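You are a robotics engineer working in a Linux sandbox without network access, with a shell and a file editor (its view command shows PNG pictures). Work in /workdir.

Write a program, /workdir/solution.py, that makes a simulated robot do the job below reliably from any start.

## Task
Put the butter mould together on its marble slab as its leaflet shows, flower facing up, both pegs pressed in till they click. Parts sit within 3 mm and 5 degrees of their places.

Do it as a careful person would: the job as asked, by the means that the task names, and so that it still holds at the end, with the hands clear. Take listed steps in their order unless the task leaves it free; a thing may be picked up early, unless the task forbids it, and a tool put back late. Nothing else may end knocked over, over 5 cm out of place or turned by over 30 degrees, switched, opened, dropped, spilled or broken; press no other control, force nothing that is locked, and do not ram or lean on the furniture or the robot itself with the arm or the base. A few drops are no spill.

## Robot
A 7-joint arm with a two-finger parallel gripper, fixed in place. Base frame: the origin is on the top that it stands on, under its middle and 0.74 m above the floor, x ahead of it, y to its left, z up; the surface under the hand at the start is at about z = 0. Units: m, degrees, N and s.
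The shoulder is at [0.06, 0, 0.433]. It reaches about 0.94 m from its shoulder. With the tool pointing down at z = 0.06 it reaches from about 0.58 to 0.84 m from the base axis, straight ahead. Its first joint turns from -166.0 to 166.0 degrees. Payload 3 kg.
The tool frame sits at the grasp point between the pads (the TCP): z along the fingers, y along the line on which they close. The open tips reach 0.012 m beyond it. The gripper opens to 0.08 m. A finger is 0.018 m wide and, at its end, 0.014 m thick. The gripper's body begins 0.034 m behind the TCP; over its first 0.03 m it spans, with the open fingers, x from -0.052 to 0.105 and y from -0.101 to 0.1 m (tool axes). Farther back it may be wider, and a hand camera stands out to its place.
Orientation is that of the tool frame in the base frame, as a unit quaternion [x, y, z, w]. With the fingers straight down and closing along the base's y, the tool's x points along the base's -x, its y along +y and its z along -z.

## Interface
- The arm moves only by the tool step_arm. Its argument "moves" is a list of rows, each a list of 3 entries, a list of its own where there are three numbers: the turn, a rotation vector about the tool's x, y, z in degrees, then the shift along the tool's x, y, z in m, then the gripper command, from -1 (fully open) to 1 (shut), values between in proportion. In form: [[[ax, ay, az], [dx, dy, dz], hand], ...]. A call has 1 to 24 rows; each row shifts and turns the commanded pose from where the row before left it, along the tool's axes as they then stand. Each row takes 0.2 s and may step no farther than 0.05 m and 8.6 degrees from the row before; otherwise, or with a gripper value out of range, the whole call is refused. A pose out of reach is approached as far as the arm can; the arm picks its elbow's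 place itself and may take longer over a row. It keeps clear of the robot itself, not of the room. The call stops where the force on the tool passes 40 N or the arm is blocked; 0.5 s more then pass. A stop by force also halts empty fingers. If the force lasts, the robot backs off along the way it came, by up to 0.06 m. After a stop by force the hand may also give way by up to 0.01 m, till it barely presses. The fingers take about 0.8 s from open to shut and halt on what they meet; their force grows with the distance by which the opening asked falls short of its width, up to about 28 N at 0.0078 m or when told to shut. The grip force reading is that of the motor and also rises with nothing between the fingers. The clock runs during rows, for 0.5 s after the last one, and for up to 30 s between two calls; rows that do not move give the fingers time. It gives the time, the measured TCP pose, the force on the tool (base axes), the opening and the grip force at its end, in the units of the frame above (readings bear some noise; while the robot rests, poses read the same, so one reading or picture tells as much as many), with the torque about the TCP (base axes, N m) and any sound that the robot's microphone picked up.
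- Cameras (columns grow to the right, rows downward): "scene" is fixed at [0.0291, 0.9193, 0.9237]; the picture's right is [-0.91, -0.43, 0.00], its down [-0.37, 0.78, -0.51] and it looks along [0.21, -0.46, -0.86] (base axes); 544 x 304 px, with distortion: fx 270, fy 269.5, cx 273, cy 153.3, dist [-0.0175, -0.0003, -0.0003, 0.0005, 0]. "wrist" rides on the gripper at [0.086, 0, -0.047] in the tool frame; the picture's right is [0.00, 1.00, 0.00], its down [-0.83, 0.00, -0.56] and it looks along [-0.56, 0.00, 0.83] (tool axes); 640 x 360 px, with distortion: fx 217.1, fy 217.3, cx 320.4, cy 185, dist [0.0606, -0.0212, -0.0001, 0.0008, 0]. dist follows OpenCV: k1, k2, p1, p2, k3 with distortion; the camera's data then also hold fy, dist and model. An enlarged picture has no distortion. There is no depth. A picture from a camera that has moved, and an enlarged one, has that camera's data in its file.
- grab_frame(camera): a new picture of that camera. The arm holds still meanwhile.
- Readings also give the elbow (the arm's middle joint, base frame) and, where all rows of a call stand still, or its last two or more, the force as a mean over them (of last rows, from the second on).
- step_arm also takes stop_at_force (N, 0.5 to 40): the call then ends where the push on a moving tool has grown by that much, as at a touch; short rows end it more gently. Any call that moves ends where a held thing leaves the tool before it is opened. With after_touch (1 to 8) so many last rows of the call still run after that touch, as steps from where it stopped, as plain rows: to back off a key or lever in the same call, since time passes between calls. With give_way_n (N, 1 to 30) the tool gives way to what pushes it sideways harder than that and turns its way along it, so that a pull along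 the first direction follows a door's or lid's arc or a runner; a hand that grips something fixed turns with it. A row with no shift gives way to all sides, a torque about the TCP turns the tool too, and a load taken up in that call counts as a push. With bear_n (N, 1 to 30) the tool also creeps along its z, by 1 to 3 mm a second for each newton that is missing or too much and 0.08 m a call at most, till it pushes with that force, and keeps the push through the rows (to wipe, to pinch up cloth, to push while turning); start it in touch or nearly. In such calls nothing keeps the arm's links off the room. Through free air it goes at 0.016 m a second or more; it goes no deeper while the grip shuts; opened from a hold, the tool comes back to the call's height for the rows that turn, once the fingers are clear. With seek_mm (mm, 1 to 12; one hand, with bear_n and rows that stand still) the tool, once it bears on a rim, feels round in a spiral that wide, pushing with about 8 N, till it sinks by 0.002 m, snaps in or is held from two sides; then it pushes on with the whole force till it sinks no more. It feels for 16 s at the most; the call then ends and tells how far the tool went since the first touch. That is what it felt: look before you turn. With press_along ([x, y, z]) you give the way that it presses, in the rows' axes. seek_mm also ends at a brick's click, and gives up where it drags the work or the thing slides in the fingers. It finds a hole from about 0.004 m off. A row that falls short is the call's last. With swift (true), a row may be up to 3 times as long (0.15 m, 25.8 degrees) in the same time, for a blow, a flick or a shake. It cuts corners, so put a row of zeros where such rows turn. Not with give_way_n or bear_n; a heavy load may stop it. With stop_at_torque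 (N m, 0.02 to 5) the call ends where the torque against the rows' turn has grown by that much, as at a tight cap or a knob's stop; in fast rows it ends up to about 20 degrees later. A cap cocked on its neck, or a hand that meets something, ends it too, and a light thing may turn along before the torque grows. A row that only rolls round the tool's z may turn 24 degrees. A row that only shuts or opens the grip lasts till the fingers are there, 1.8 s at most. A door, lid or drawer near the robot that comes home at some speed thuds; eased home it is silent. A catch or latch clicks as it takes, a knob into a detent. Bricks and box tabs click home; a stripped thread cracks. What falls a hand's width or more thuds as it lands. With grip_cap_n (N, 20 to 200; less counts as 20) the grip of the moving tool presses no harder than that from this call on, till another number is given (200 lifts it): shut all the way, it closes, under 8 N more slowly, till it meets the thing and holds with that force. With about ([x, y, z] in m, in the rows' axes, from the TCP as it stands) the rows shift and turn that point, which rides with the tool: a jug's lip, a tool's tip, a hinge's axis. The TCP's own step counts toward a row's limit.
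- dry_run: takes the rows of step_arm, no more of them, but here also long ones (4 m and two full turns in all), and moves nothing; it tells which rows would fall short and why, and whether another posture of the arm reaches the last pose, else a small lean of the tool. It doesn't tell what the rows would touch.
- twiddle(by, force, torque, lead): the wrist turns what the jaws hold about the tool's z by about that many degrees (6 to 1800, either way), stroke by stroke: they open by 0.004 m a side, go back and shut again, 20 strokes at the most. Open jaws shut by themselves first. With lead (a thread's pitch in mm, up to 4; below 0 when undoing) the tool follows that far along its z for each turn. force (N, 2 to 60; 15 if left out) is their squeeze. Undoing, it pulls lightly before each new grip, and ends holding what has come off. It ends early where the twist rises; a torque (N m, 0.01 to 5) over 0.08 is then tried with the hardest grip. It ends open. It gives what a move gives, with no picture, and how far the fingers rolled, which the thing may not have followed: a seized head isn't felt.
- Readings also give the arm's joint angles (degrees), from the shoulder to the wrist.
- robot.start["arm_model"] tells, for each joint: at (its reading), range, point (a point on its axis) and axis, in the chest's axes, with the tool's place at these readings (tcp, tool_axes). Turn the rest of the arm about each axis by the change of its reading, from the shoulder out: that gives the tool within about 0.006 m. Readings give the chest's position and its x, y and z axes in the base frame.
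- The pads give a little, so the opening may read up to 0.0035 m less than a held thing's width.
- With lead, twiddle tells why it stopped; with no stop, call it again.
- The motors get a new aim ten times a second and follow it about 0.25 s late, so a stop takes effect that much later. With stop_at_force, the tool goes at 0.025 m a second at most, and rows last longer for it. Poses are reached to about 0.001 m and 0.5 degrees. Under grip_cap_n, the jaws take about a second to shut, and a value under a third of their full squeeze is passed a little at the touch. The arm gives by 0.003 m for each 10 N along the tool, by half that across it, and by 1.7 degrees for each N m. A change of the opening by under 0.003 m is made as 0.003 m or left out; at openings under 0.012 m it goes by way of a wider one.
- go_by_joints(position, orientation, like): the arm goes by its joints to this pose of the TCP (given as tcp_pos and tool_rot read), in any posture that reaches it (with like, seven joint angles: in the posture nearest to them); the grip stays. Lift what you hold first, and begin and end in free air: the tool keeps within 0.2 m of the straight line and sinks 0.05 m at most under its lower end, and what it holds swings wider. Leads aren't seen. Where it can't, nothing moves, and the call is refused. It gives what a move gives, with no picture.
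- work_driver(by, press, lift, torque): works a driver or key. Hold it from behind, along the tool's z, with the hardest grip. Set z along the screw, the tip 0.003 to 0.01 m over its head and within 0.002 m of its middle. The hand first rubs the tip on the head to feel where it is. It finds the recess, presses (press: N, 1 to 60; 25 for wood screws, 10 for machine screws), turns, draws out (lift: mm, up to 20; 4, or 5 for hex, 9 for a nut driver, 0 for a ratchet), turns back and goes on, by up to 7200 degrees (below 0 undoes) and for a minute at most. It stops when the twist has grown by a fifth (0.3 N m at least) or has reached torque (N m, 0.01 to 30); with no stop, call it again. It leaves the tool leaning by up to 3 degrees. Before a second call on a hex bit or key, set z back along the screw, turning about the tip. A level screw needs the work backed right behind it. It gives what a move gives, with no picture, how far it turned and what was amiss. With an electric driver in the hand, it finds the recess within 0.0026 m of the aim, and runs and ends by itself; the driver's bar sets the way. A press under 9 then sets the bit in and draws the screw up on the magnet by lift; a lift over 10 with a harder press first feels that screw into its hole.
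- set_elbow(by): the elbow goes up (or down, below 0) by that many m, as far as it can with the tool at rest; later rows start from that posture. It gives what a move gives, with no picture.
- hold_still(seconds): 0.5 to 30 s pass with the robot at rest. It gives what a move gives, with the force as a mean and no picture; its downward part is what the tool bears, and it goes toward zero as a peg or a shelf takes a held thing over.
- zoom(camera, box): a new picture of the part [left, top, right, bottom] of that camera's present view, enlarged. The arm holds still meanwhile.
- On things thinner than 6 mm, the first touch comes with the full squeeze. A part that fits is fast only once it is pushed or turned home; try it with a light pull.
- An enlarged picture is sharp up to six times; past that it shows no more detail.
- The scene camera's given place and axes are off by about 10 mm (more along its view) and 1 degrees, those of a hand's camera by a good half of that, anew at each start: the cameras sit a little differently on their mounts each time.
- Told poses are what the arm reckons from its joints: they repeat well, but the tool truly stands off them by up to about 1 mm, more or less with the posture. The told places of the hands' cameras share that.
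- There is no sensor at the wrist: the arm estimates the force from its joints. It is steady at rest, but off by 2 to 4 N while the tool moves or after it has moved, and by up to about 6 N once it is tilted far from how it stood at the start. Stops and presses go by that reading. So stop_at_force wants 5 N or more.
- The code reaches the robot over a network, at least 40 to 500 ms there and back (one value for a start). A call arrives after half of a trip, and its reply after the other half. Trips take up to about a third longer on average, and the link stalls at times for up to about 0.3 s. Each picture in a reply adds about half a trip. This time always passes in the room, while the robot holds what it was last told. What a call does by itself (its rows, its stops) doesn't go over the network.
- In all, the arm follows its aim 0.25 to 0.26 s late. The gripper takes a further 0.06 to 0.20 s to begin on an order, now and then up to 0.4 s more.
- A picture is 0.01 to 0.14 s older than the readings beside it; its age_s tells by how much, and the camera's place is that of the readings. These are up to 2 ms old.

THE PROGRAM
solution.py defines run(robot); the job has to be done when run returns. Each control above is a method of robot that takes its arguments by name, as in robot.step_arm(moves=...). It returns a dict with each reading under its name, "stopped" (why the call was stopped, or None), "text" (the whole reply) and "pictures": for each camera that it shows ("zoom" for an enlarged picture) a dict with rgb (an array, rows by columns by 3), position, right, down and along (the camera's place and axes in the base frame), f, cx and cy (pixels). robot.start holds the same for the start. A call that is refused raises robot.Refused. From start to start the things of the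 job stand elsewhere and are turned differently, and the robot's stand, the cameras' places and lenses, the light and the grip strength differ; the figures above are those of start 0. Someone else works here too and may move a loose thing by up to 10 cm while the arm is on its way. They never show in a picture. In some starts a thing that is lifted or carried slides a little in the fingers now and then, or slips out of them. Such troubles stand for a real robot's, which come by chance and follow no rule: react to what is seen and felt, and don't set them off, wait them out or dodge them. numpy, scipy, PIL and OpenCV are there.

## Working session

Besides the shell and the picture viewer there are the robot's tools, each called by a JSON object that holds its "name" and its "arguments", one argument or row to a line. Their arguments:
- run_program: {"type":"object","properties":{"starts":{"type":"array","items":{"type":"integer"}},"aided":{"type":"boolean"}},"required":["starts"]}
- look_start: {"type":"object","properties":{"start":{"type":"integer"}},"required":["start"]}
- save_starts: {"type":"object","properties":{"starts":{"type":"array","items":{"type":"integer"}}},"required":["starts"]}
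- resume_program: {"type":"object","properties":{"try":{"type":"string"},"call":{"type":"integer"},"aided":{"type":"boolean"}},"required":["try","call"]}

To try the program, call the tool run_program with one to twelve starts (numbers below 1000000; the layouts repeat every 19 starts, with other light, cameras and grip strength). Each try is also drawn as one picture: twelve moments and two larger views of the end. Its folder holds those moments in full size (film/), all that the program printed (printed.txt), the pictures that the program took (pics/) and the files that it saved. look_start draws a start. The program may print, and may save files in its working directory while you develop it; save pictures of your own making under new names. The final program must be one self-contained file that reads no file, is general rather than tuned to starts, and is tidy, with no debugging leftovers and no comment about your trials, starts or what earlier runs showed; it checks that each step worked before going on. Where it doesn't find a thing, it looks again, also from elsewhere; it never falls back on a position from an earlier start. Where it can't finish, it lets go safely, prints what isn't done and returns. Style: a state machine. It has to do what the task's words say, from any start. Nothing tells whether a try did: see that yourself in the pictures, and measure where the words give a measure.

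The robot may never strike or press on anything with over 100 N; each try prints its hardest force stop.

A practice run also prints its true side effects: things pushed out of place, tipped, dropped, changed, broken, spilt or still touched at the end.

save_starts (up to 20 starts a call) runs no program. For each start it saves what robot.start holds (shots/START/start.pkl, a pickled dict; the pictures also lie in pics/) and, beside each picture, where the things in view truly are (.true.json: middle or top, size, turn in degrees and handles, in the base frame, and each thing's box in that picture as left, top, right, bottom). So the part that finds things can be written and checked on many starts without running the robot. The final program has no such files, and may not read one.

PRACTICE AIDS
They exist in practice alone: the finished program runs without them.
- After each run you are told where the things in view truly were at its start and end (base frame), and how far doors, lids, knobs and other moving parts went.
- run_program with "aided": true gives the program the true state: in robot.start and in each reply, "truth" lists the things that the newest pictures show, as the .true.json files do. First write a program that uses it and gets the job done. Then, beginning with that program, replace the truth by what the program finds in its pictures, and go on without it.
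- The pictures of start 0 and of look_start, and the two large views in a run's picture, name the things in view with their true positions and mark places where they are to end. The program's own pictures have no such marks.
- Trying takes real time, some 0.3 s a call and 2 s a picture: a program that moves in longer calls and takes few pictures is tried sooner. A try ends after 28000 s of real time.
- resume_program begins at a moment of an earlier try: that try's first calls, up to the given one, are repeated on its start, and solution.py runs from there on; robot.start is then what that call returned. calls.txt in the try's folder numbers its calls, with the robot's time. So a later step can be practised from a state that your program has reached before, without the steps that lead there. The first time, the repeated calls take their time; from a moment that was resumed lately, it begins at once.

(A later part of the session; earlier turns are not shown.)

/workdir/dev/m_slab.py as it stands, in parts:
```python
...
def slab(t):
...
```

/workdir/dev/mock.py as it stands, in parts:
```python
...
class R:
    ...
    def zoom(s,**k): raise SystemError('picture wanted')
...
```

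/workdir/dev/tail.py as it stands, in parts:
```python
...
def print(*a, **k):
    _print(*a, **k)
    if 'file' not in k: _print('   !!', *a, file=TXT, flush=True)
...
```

View /tmp/m175_b.png

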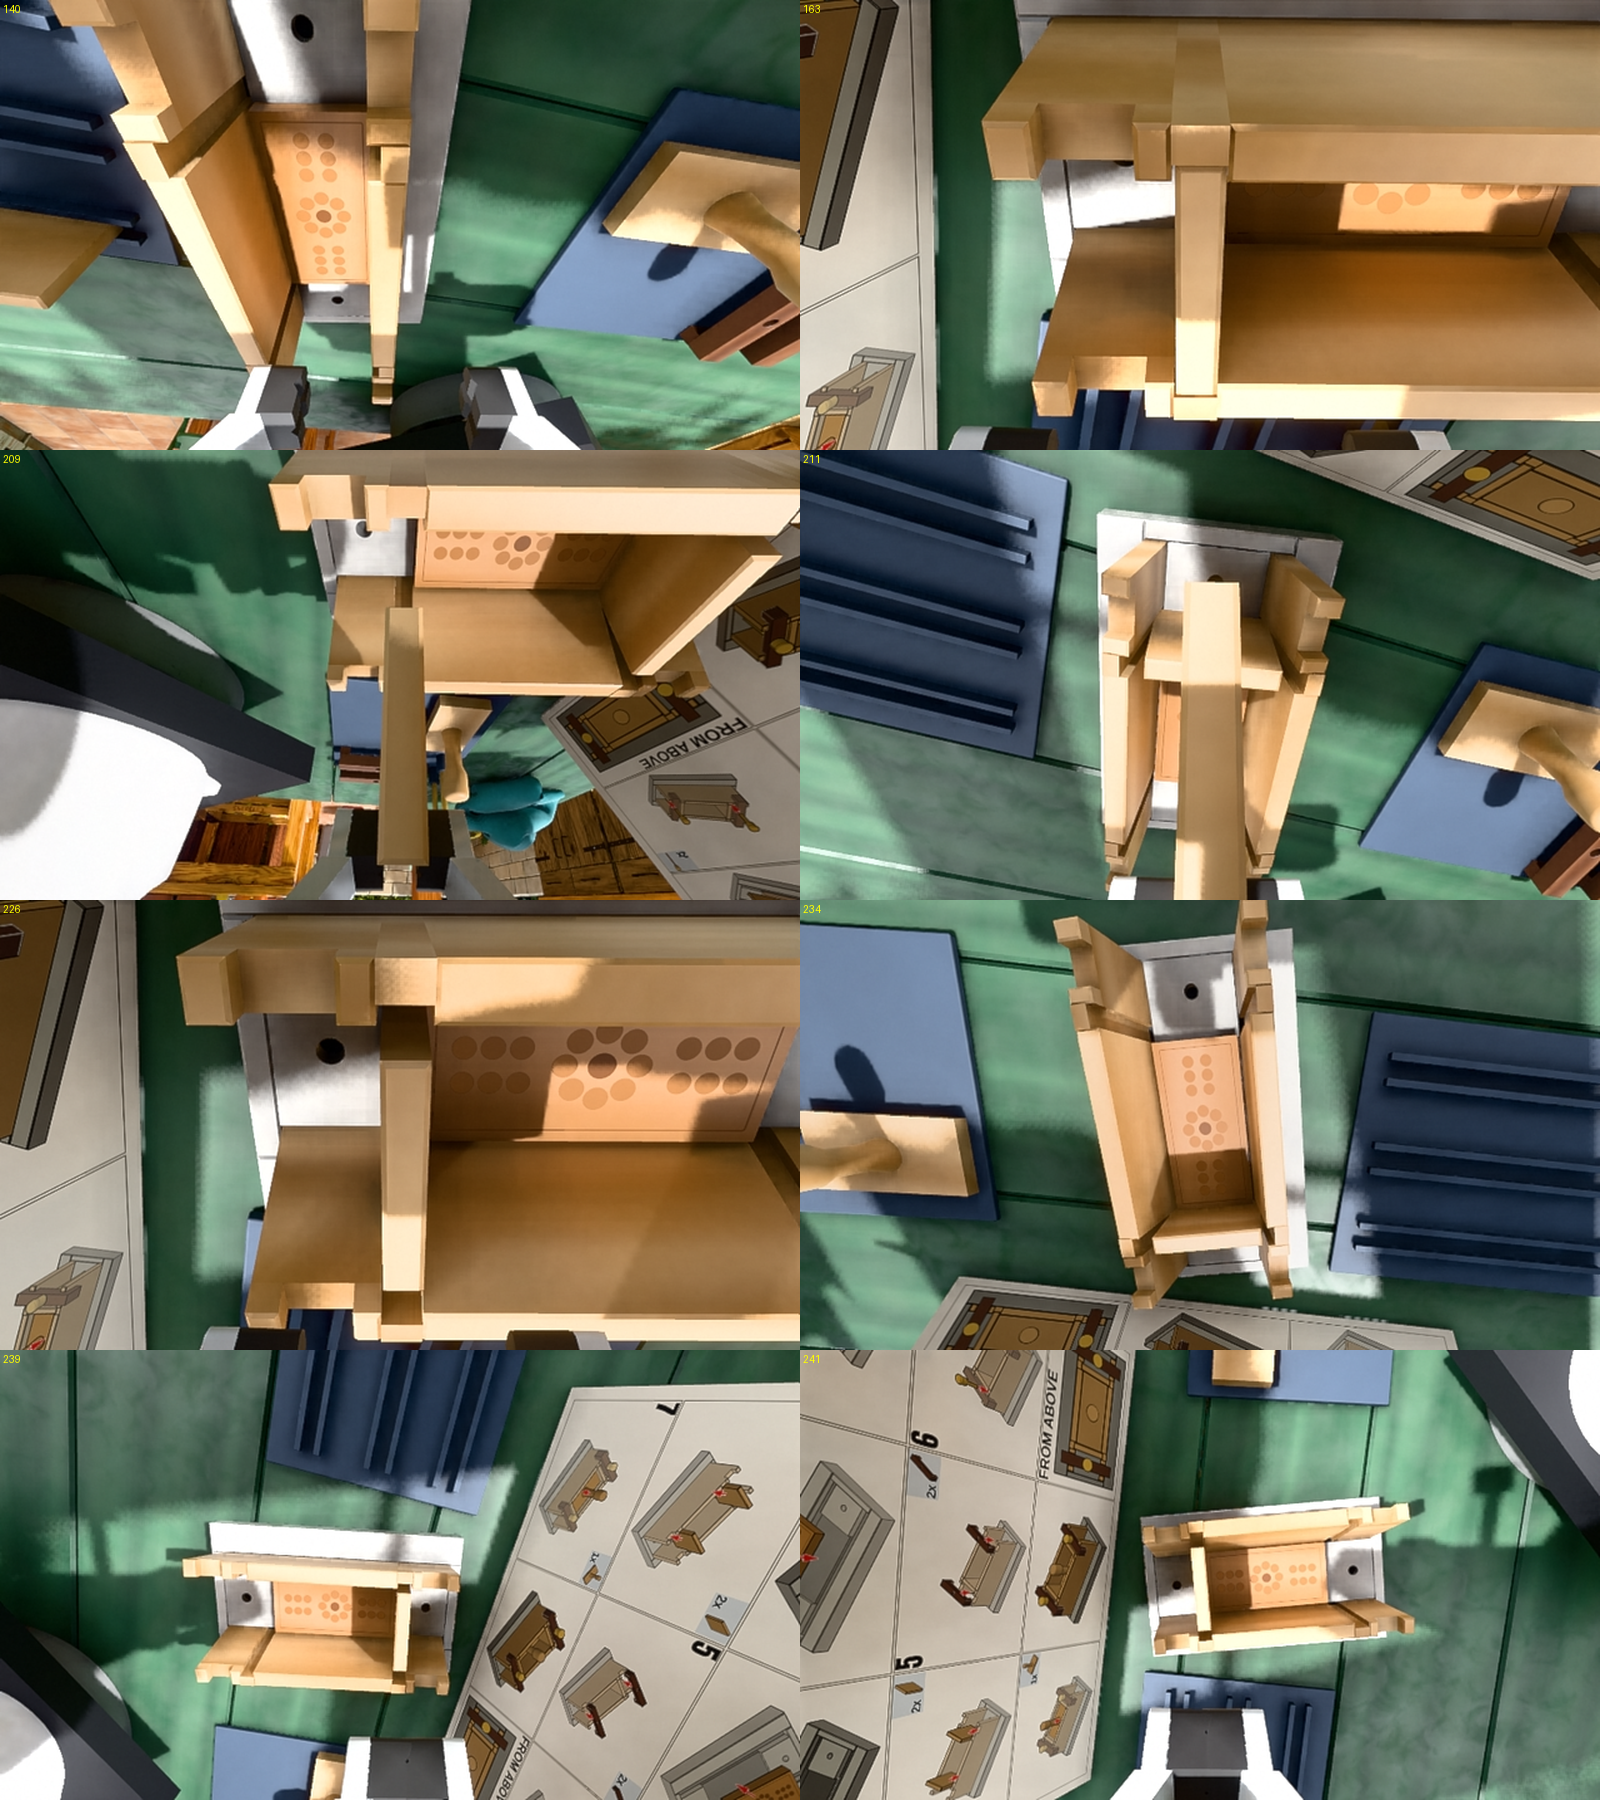

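```bash
cd /workdir && for s in 175 177 179 181 182 185 188 171 172 186 189; do cmp -s solution.py runs/039_start$s/solution.py && echo -n "same "; stat -c "$s %y" runs/039_start$s/film.png; done
python - <<'E'
import numpy as np
# slab(x,y,yaw), longs, shorts, yokes, pegs, plunger as reported at the end of each try (mm, degrees)
R={
177:[(310,480,-90),[(276,480,55,-90),(344,479,55,90)],[(309,419,59,180),(309,540,59,180)],[(310,562,86,-90),(310,398,86,-90)],[(310,398,69),(310,562,69)],(310,479,80,-90)],
179:[(287,385,-86),[(253,382,55,-86),(321,387,55,94)],[(291,325,59,-176),(282,445,59,4)],[(281,467,86,-86),(293,303,86,-86)],[(293,303,69),(281,467,69)],(287,385,80,94)],
181:[(365,-50,-138),[(342,-25,55,-138),(388,-75,55,42)],[(410,-9,59,132),(320,-90,59,-48)],[(305,-105,86,-138),(426,5,86,-138)],[(426,5,69),(305,-105,69)],(366,-49,80,-138)],
182:[(302,376,-86),[(268,373,55,-86),(336,379,55,94)],[(306,316,59,-176),(297,436,59,-176)],[(296,458,86,-85),(309,294,86,-85)],[(296,457,69),(308,294,69)],(301,377,80,-86)],
185:[(280,303,-5),[(284,337,55,175),(277,269,55,-5)],[(221,308,59,-95),(340,298,59,-95)],[(199,311,86,-5),(362,296,86,-5)],[(199,311,69),(362,296,69)],(281,304,80,-5)],
188:[(310,480,-90),[(276,480,55,-90),(344,480,55,90)],[(310,420,59,-180),(310,540,59,180)],[(310,562,86,-90),(311,398,86,-90)],[(310,562,69),(310,398,69)],(311,481,80,90)],
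171:[(262,478,-96),[(228,481,55,-96),(296,475,55,84)],[(256,418,59,-6),(268,537,59,174)],[(270,560,86,-96),(254,397,86,-96)],[(270,559,69),(254,396,69)],(263,478,80,-96)],
172:[(253,133,-87),[(219,131,55,-87),(287,135,55,94)],[(249,192,59,-177),(256,73,59,-177)],[(258,51,86,93),(248,215,86,-86)],[(248,215,69),(258,51,69)],(252,133,80,93)],
186:[(293,-131,133),[(268,-155,55,-47),(318,-108,55,133)],[(334,-175,59,-137),(252,-88,59,-137)],[(237,-72,86,133),(349,-191,86,-47)],[(349,-191,69),(237,-71,69)],(292,-132,80,133)],
189:[(279,-48,124),[(308,-29,55,124),(251,-68,55,-56)],[(313,-98,59,-146),(245,2,59,-146)],[(233,20,86,125),(326,-116,86,124)],[(233,19,69),(326,-116,69)],(279,-49,80,-56)]}
for k,(s,L,S,Y,P,pl) in R.items():
    a=np.radians(s[2]);M=np.array([[np.cos(a),np.sin(a)],[-np.sin(a),np.cos(a)]]);d=[];t=[]
    for parts,goal,turn in((L,(0,34,55),0),(S,(60,0,59),90),(Y,(82,0,86),0),(P,(82,0,69),None),([pl],(0,0,80),0)):
        for p in parts:
            d.append(np.linalg.norm(np.r_[np.abs(M@(np.array(p[:2])-s[:2])),p[2]]-goal))
            if turn is not None:t.append(abs((p[3]-s[2]-turn+90)%180-90))
    print(k,'worst mm %.1f'%max(d),'worst deg',max(t))
from PIL import Image, ImageDraw
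import glob,re
m=Image.new('RGB',(1600,4*300))
for i,k in enumerate(R):
    fs=sorted(glob.glob(f'runs/039_start{k}/pics/*zoom.png'),key=lambda f:int(re.findall(r'/(\d+)_',f)[-1]))
    im=Image.open(fs[-1]).convert('RGB').resize((533,300));ImageDraw.Draw(im).text((3,3),str(k),fill=(255,255,0));m.paste(im,((i%3)*533,(i//3)*300))
m.save('/tmp/ends.png')
fs=sorted(glob.glob('runs/039_start175/pics/*zoom.png'),key=lambda f:int(re.findall(r'/(\d+)_',f)[-1]))
sel=[f for f in fs if int(re.findall(r'/(\d+)_',f)[-1])>350]; sel=sel[::len(sel)//20][:20]
m=Image.new('RGB',(1600,1125))
for i,f in enumerate(sel):
    im=Image.open(f).convert('RGB').resize((400,225));ImageDraw.Draw(im).text((3,3),f.split('/')[-1],fill=(255,255,0));m.paste(im,((i%4)*400,(i//4)*225))
m.save('/tmp/m175_c.png')
E
```

```text
same 175 1970-01-01 00:00:00.000000000 +0000
same 177 1970-01-01 00:00:00.000000000 +0000
same 179 1970-01-01 00:00:00.000000000 +0000
same 181 1970-01-01 00:00:00.000000000 +0000
same 182 1970-01-01 00:00:00.000000000 +0000
same 185 1970-01-01 00:00:00.000000000 +0000
same 188 1970-01-01 00:00:00.000000000 +0000
same 171 1970-01-01 00:00:00.000000000 +0000
same 172 1970-01-01 00:00:00.000000000 +0000
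same 186 1970-01-01 00:00:00.000000000 +0000
same 189 1970-01-01 00:00:00.000000000 +0000
177 worst mm 1.4 worst deg 0
179 worst mm 0.8 worst deg 0
181 worst mm 1.4 worst deg 0
182 worst mm 1.4 worst deg 1
185 worst mm 1.4 worst deg 0
188 worst mm 1.4 worst deg 0
171 worst mm 1.0 worst deg 0
172 worst mm 1.3 worst deg 1
186 worst mm 1.4 worst deg 0
189 worst mm 1.1 worst deg 1
```

View /tmp/ends.png

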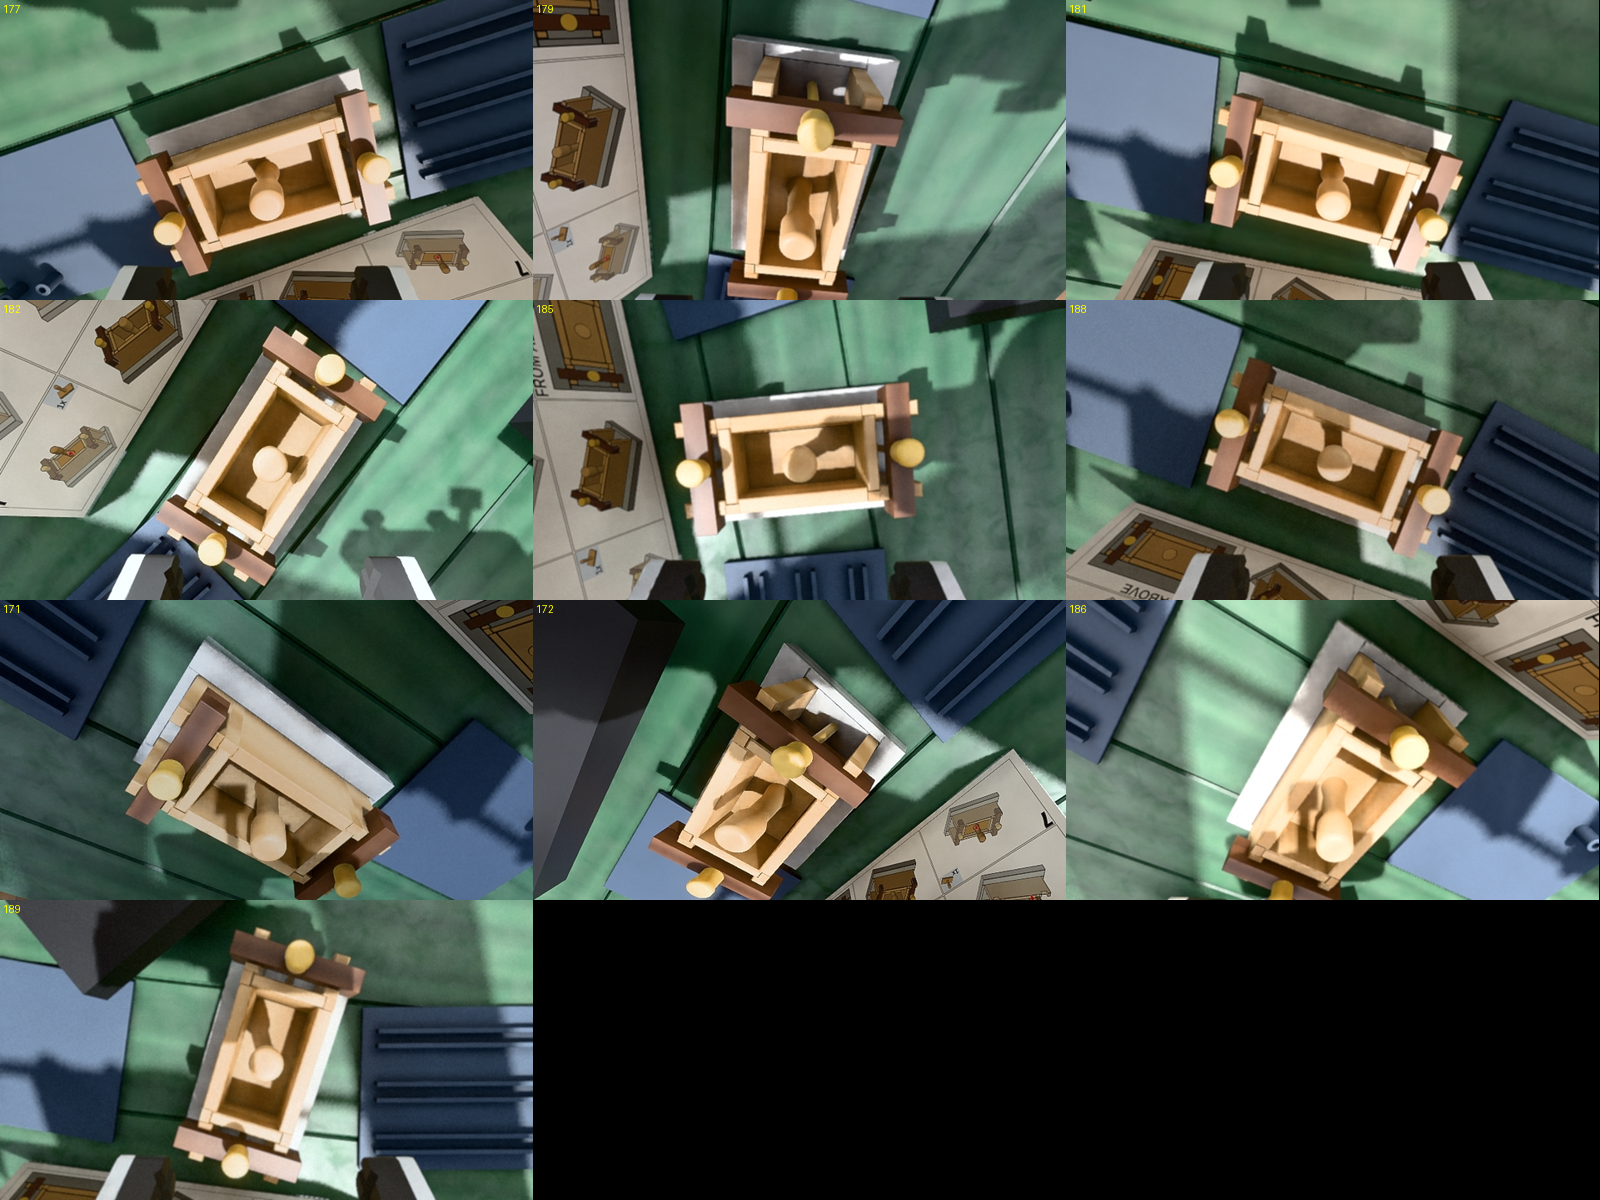

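View /tmp/m175_c.png

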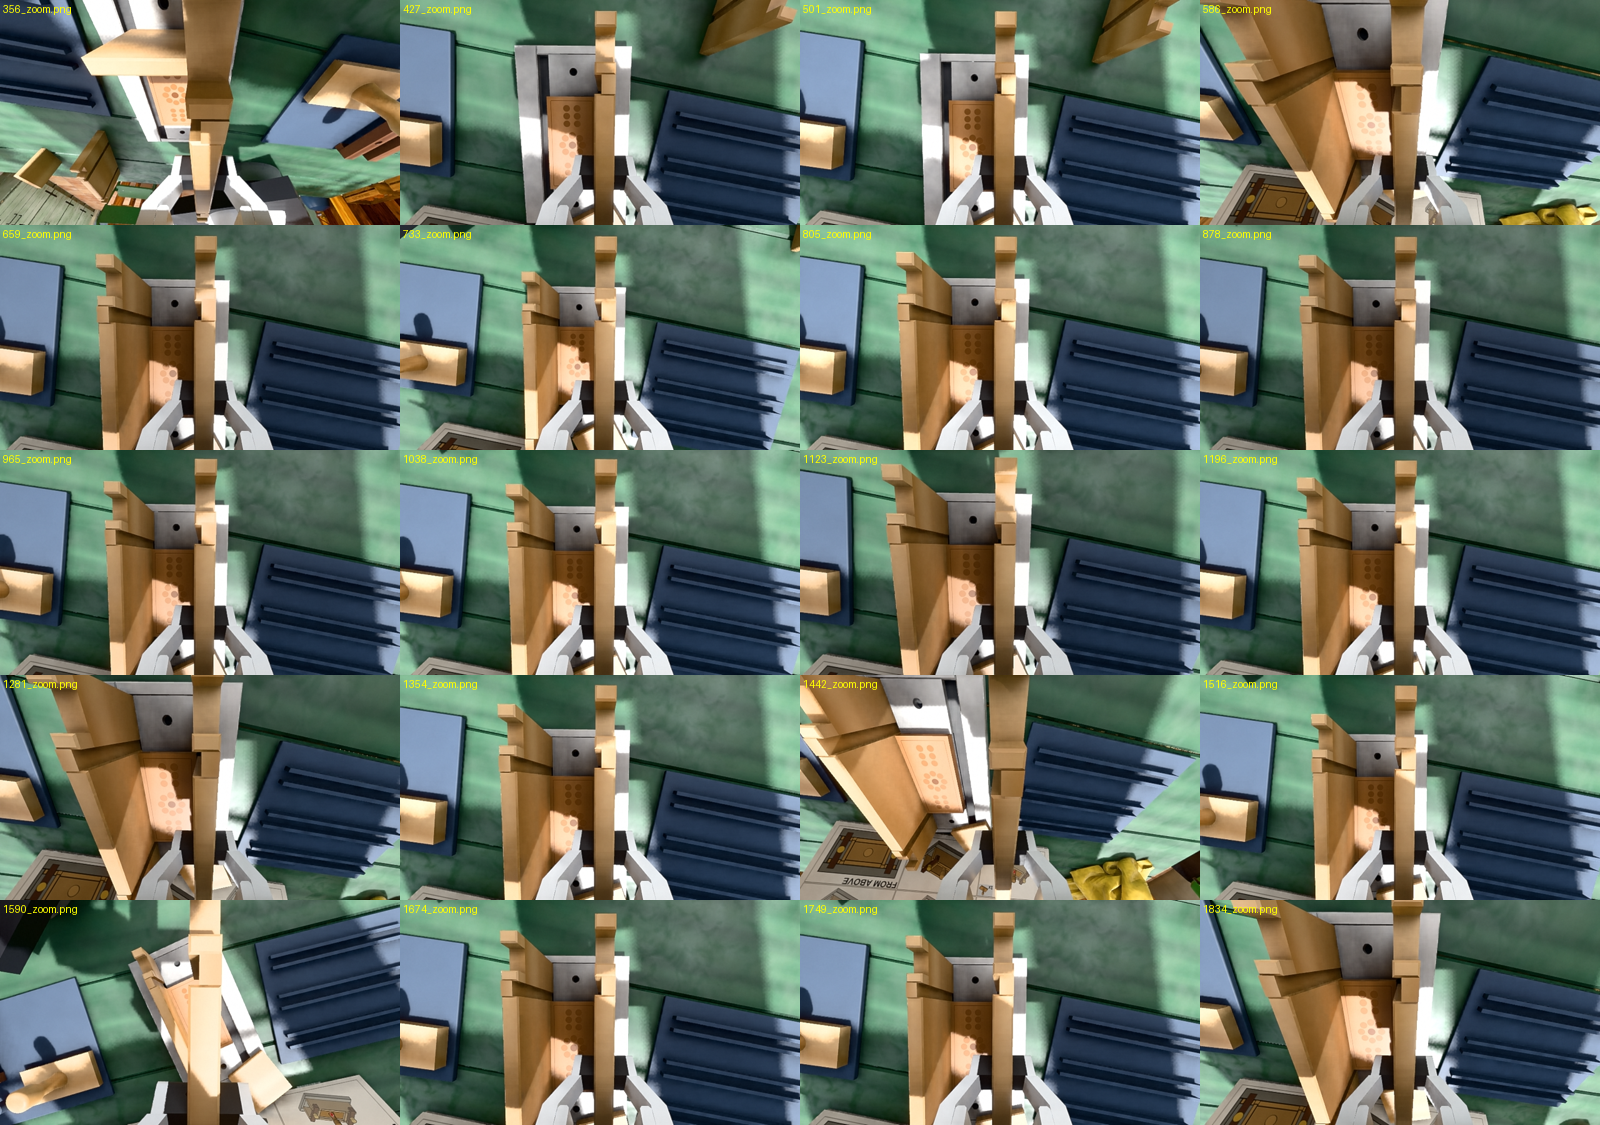

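```bash
cd /workdir && python - <<'E'
from PIL import Image, ImageDraw
import glob,re
K=[177,179,181,182,185,188,171,172,186,189]
m=Image.new('RGB',(1600,10*180))
for i,k in enumerate(K):
    fs=sorted(glob.glob(f'runs/039_start{k}/pics/*zoom.png'),key=lambda f:int(re.findall(r'/(\d+)_',f)[-1]))
    n=len(fs)
    for j,q in enumerate((.33,.40,.47,.56,.66)):
        im=Image.open(fs[int(q*n)]).convert('RGB').resize((320,180));ImageDraw.Draw(im).text((3,3),f"{k} {fs[int(q*n)].split('/')[-1][:3]}",fill=(255,255,0));m.paste(im,(j*320,i*180))
m.save('/tmp/flower.png')
E
cmp solution.py runs/039_start189/solution.py && echo unchanged; grep -nE "open\(|pickle|imwrite|truth|\.save\(" solution.py
```

```text
unchanged
```

View /tmp/flower.png

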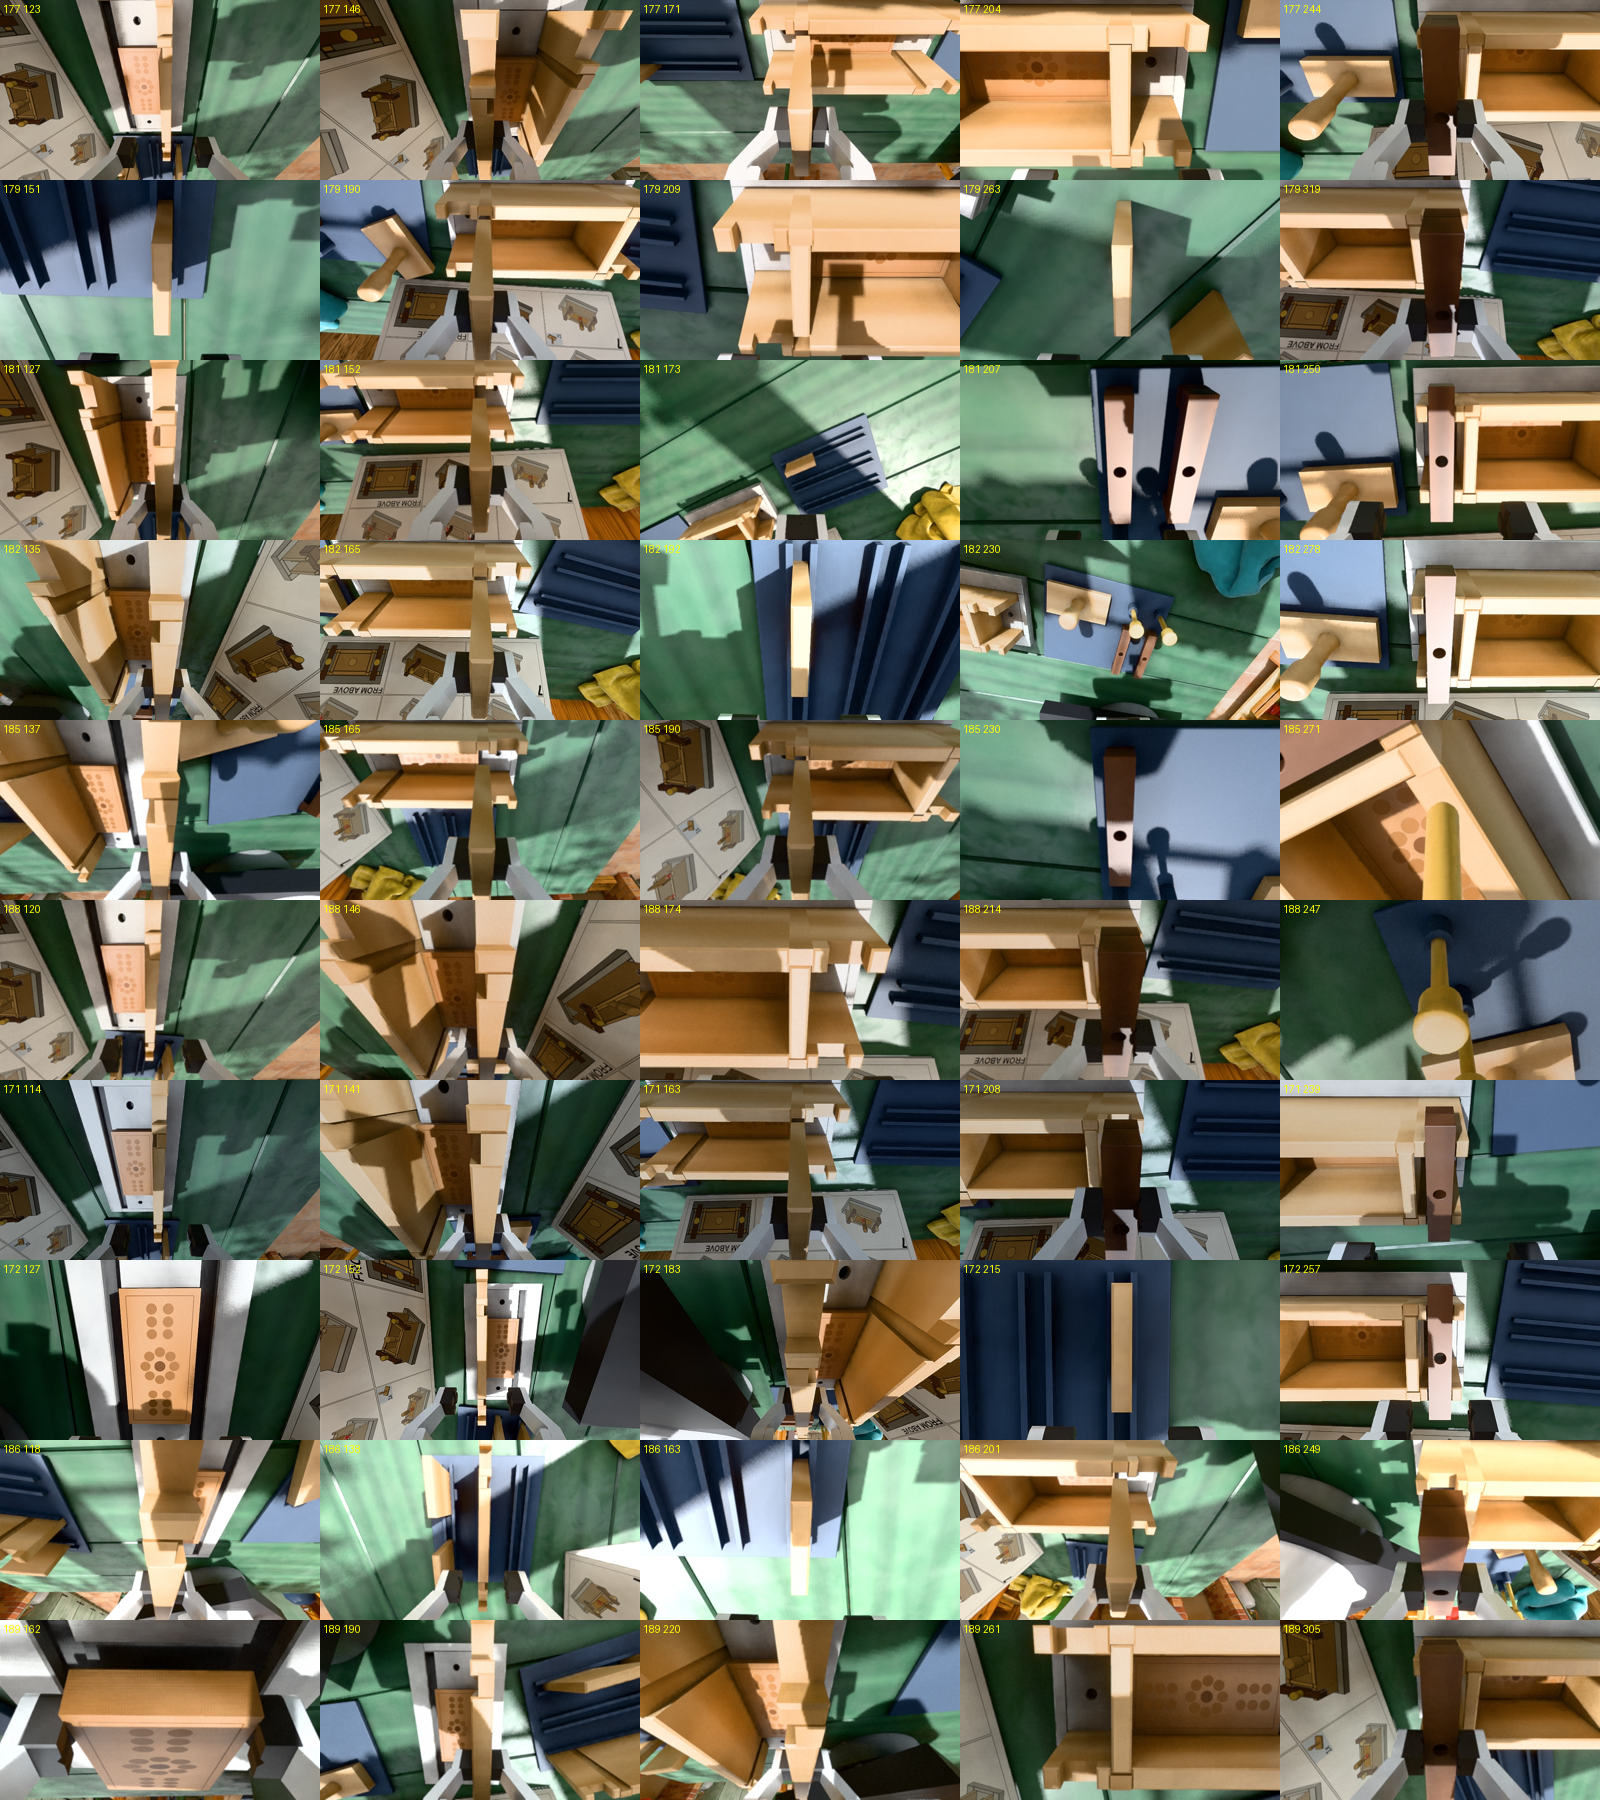

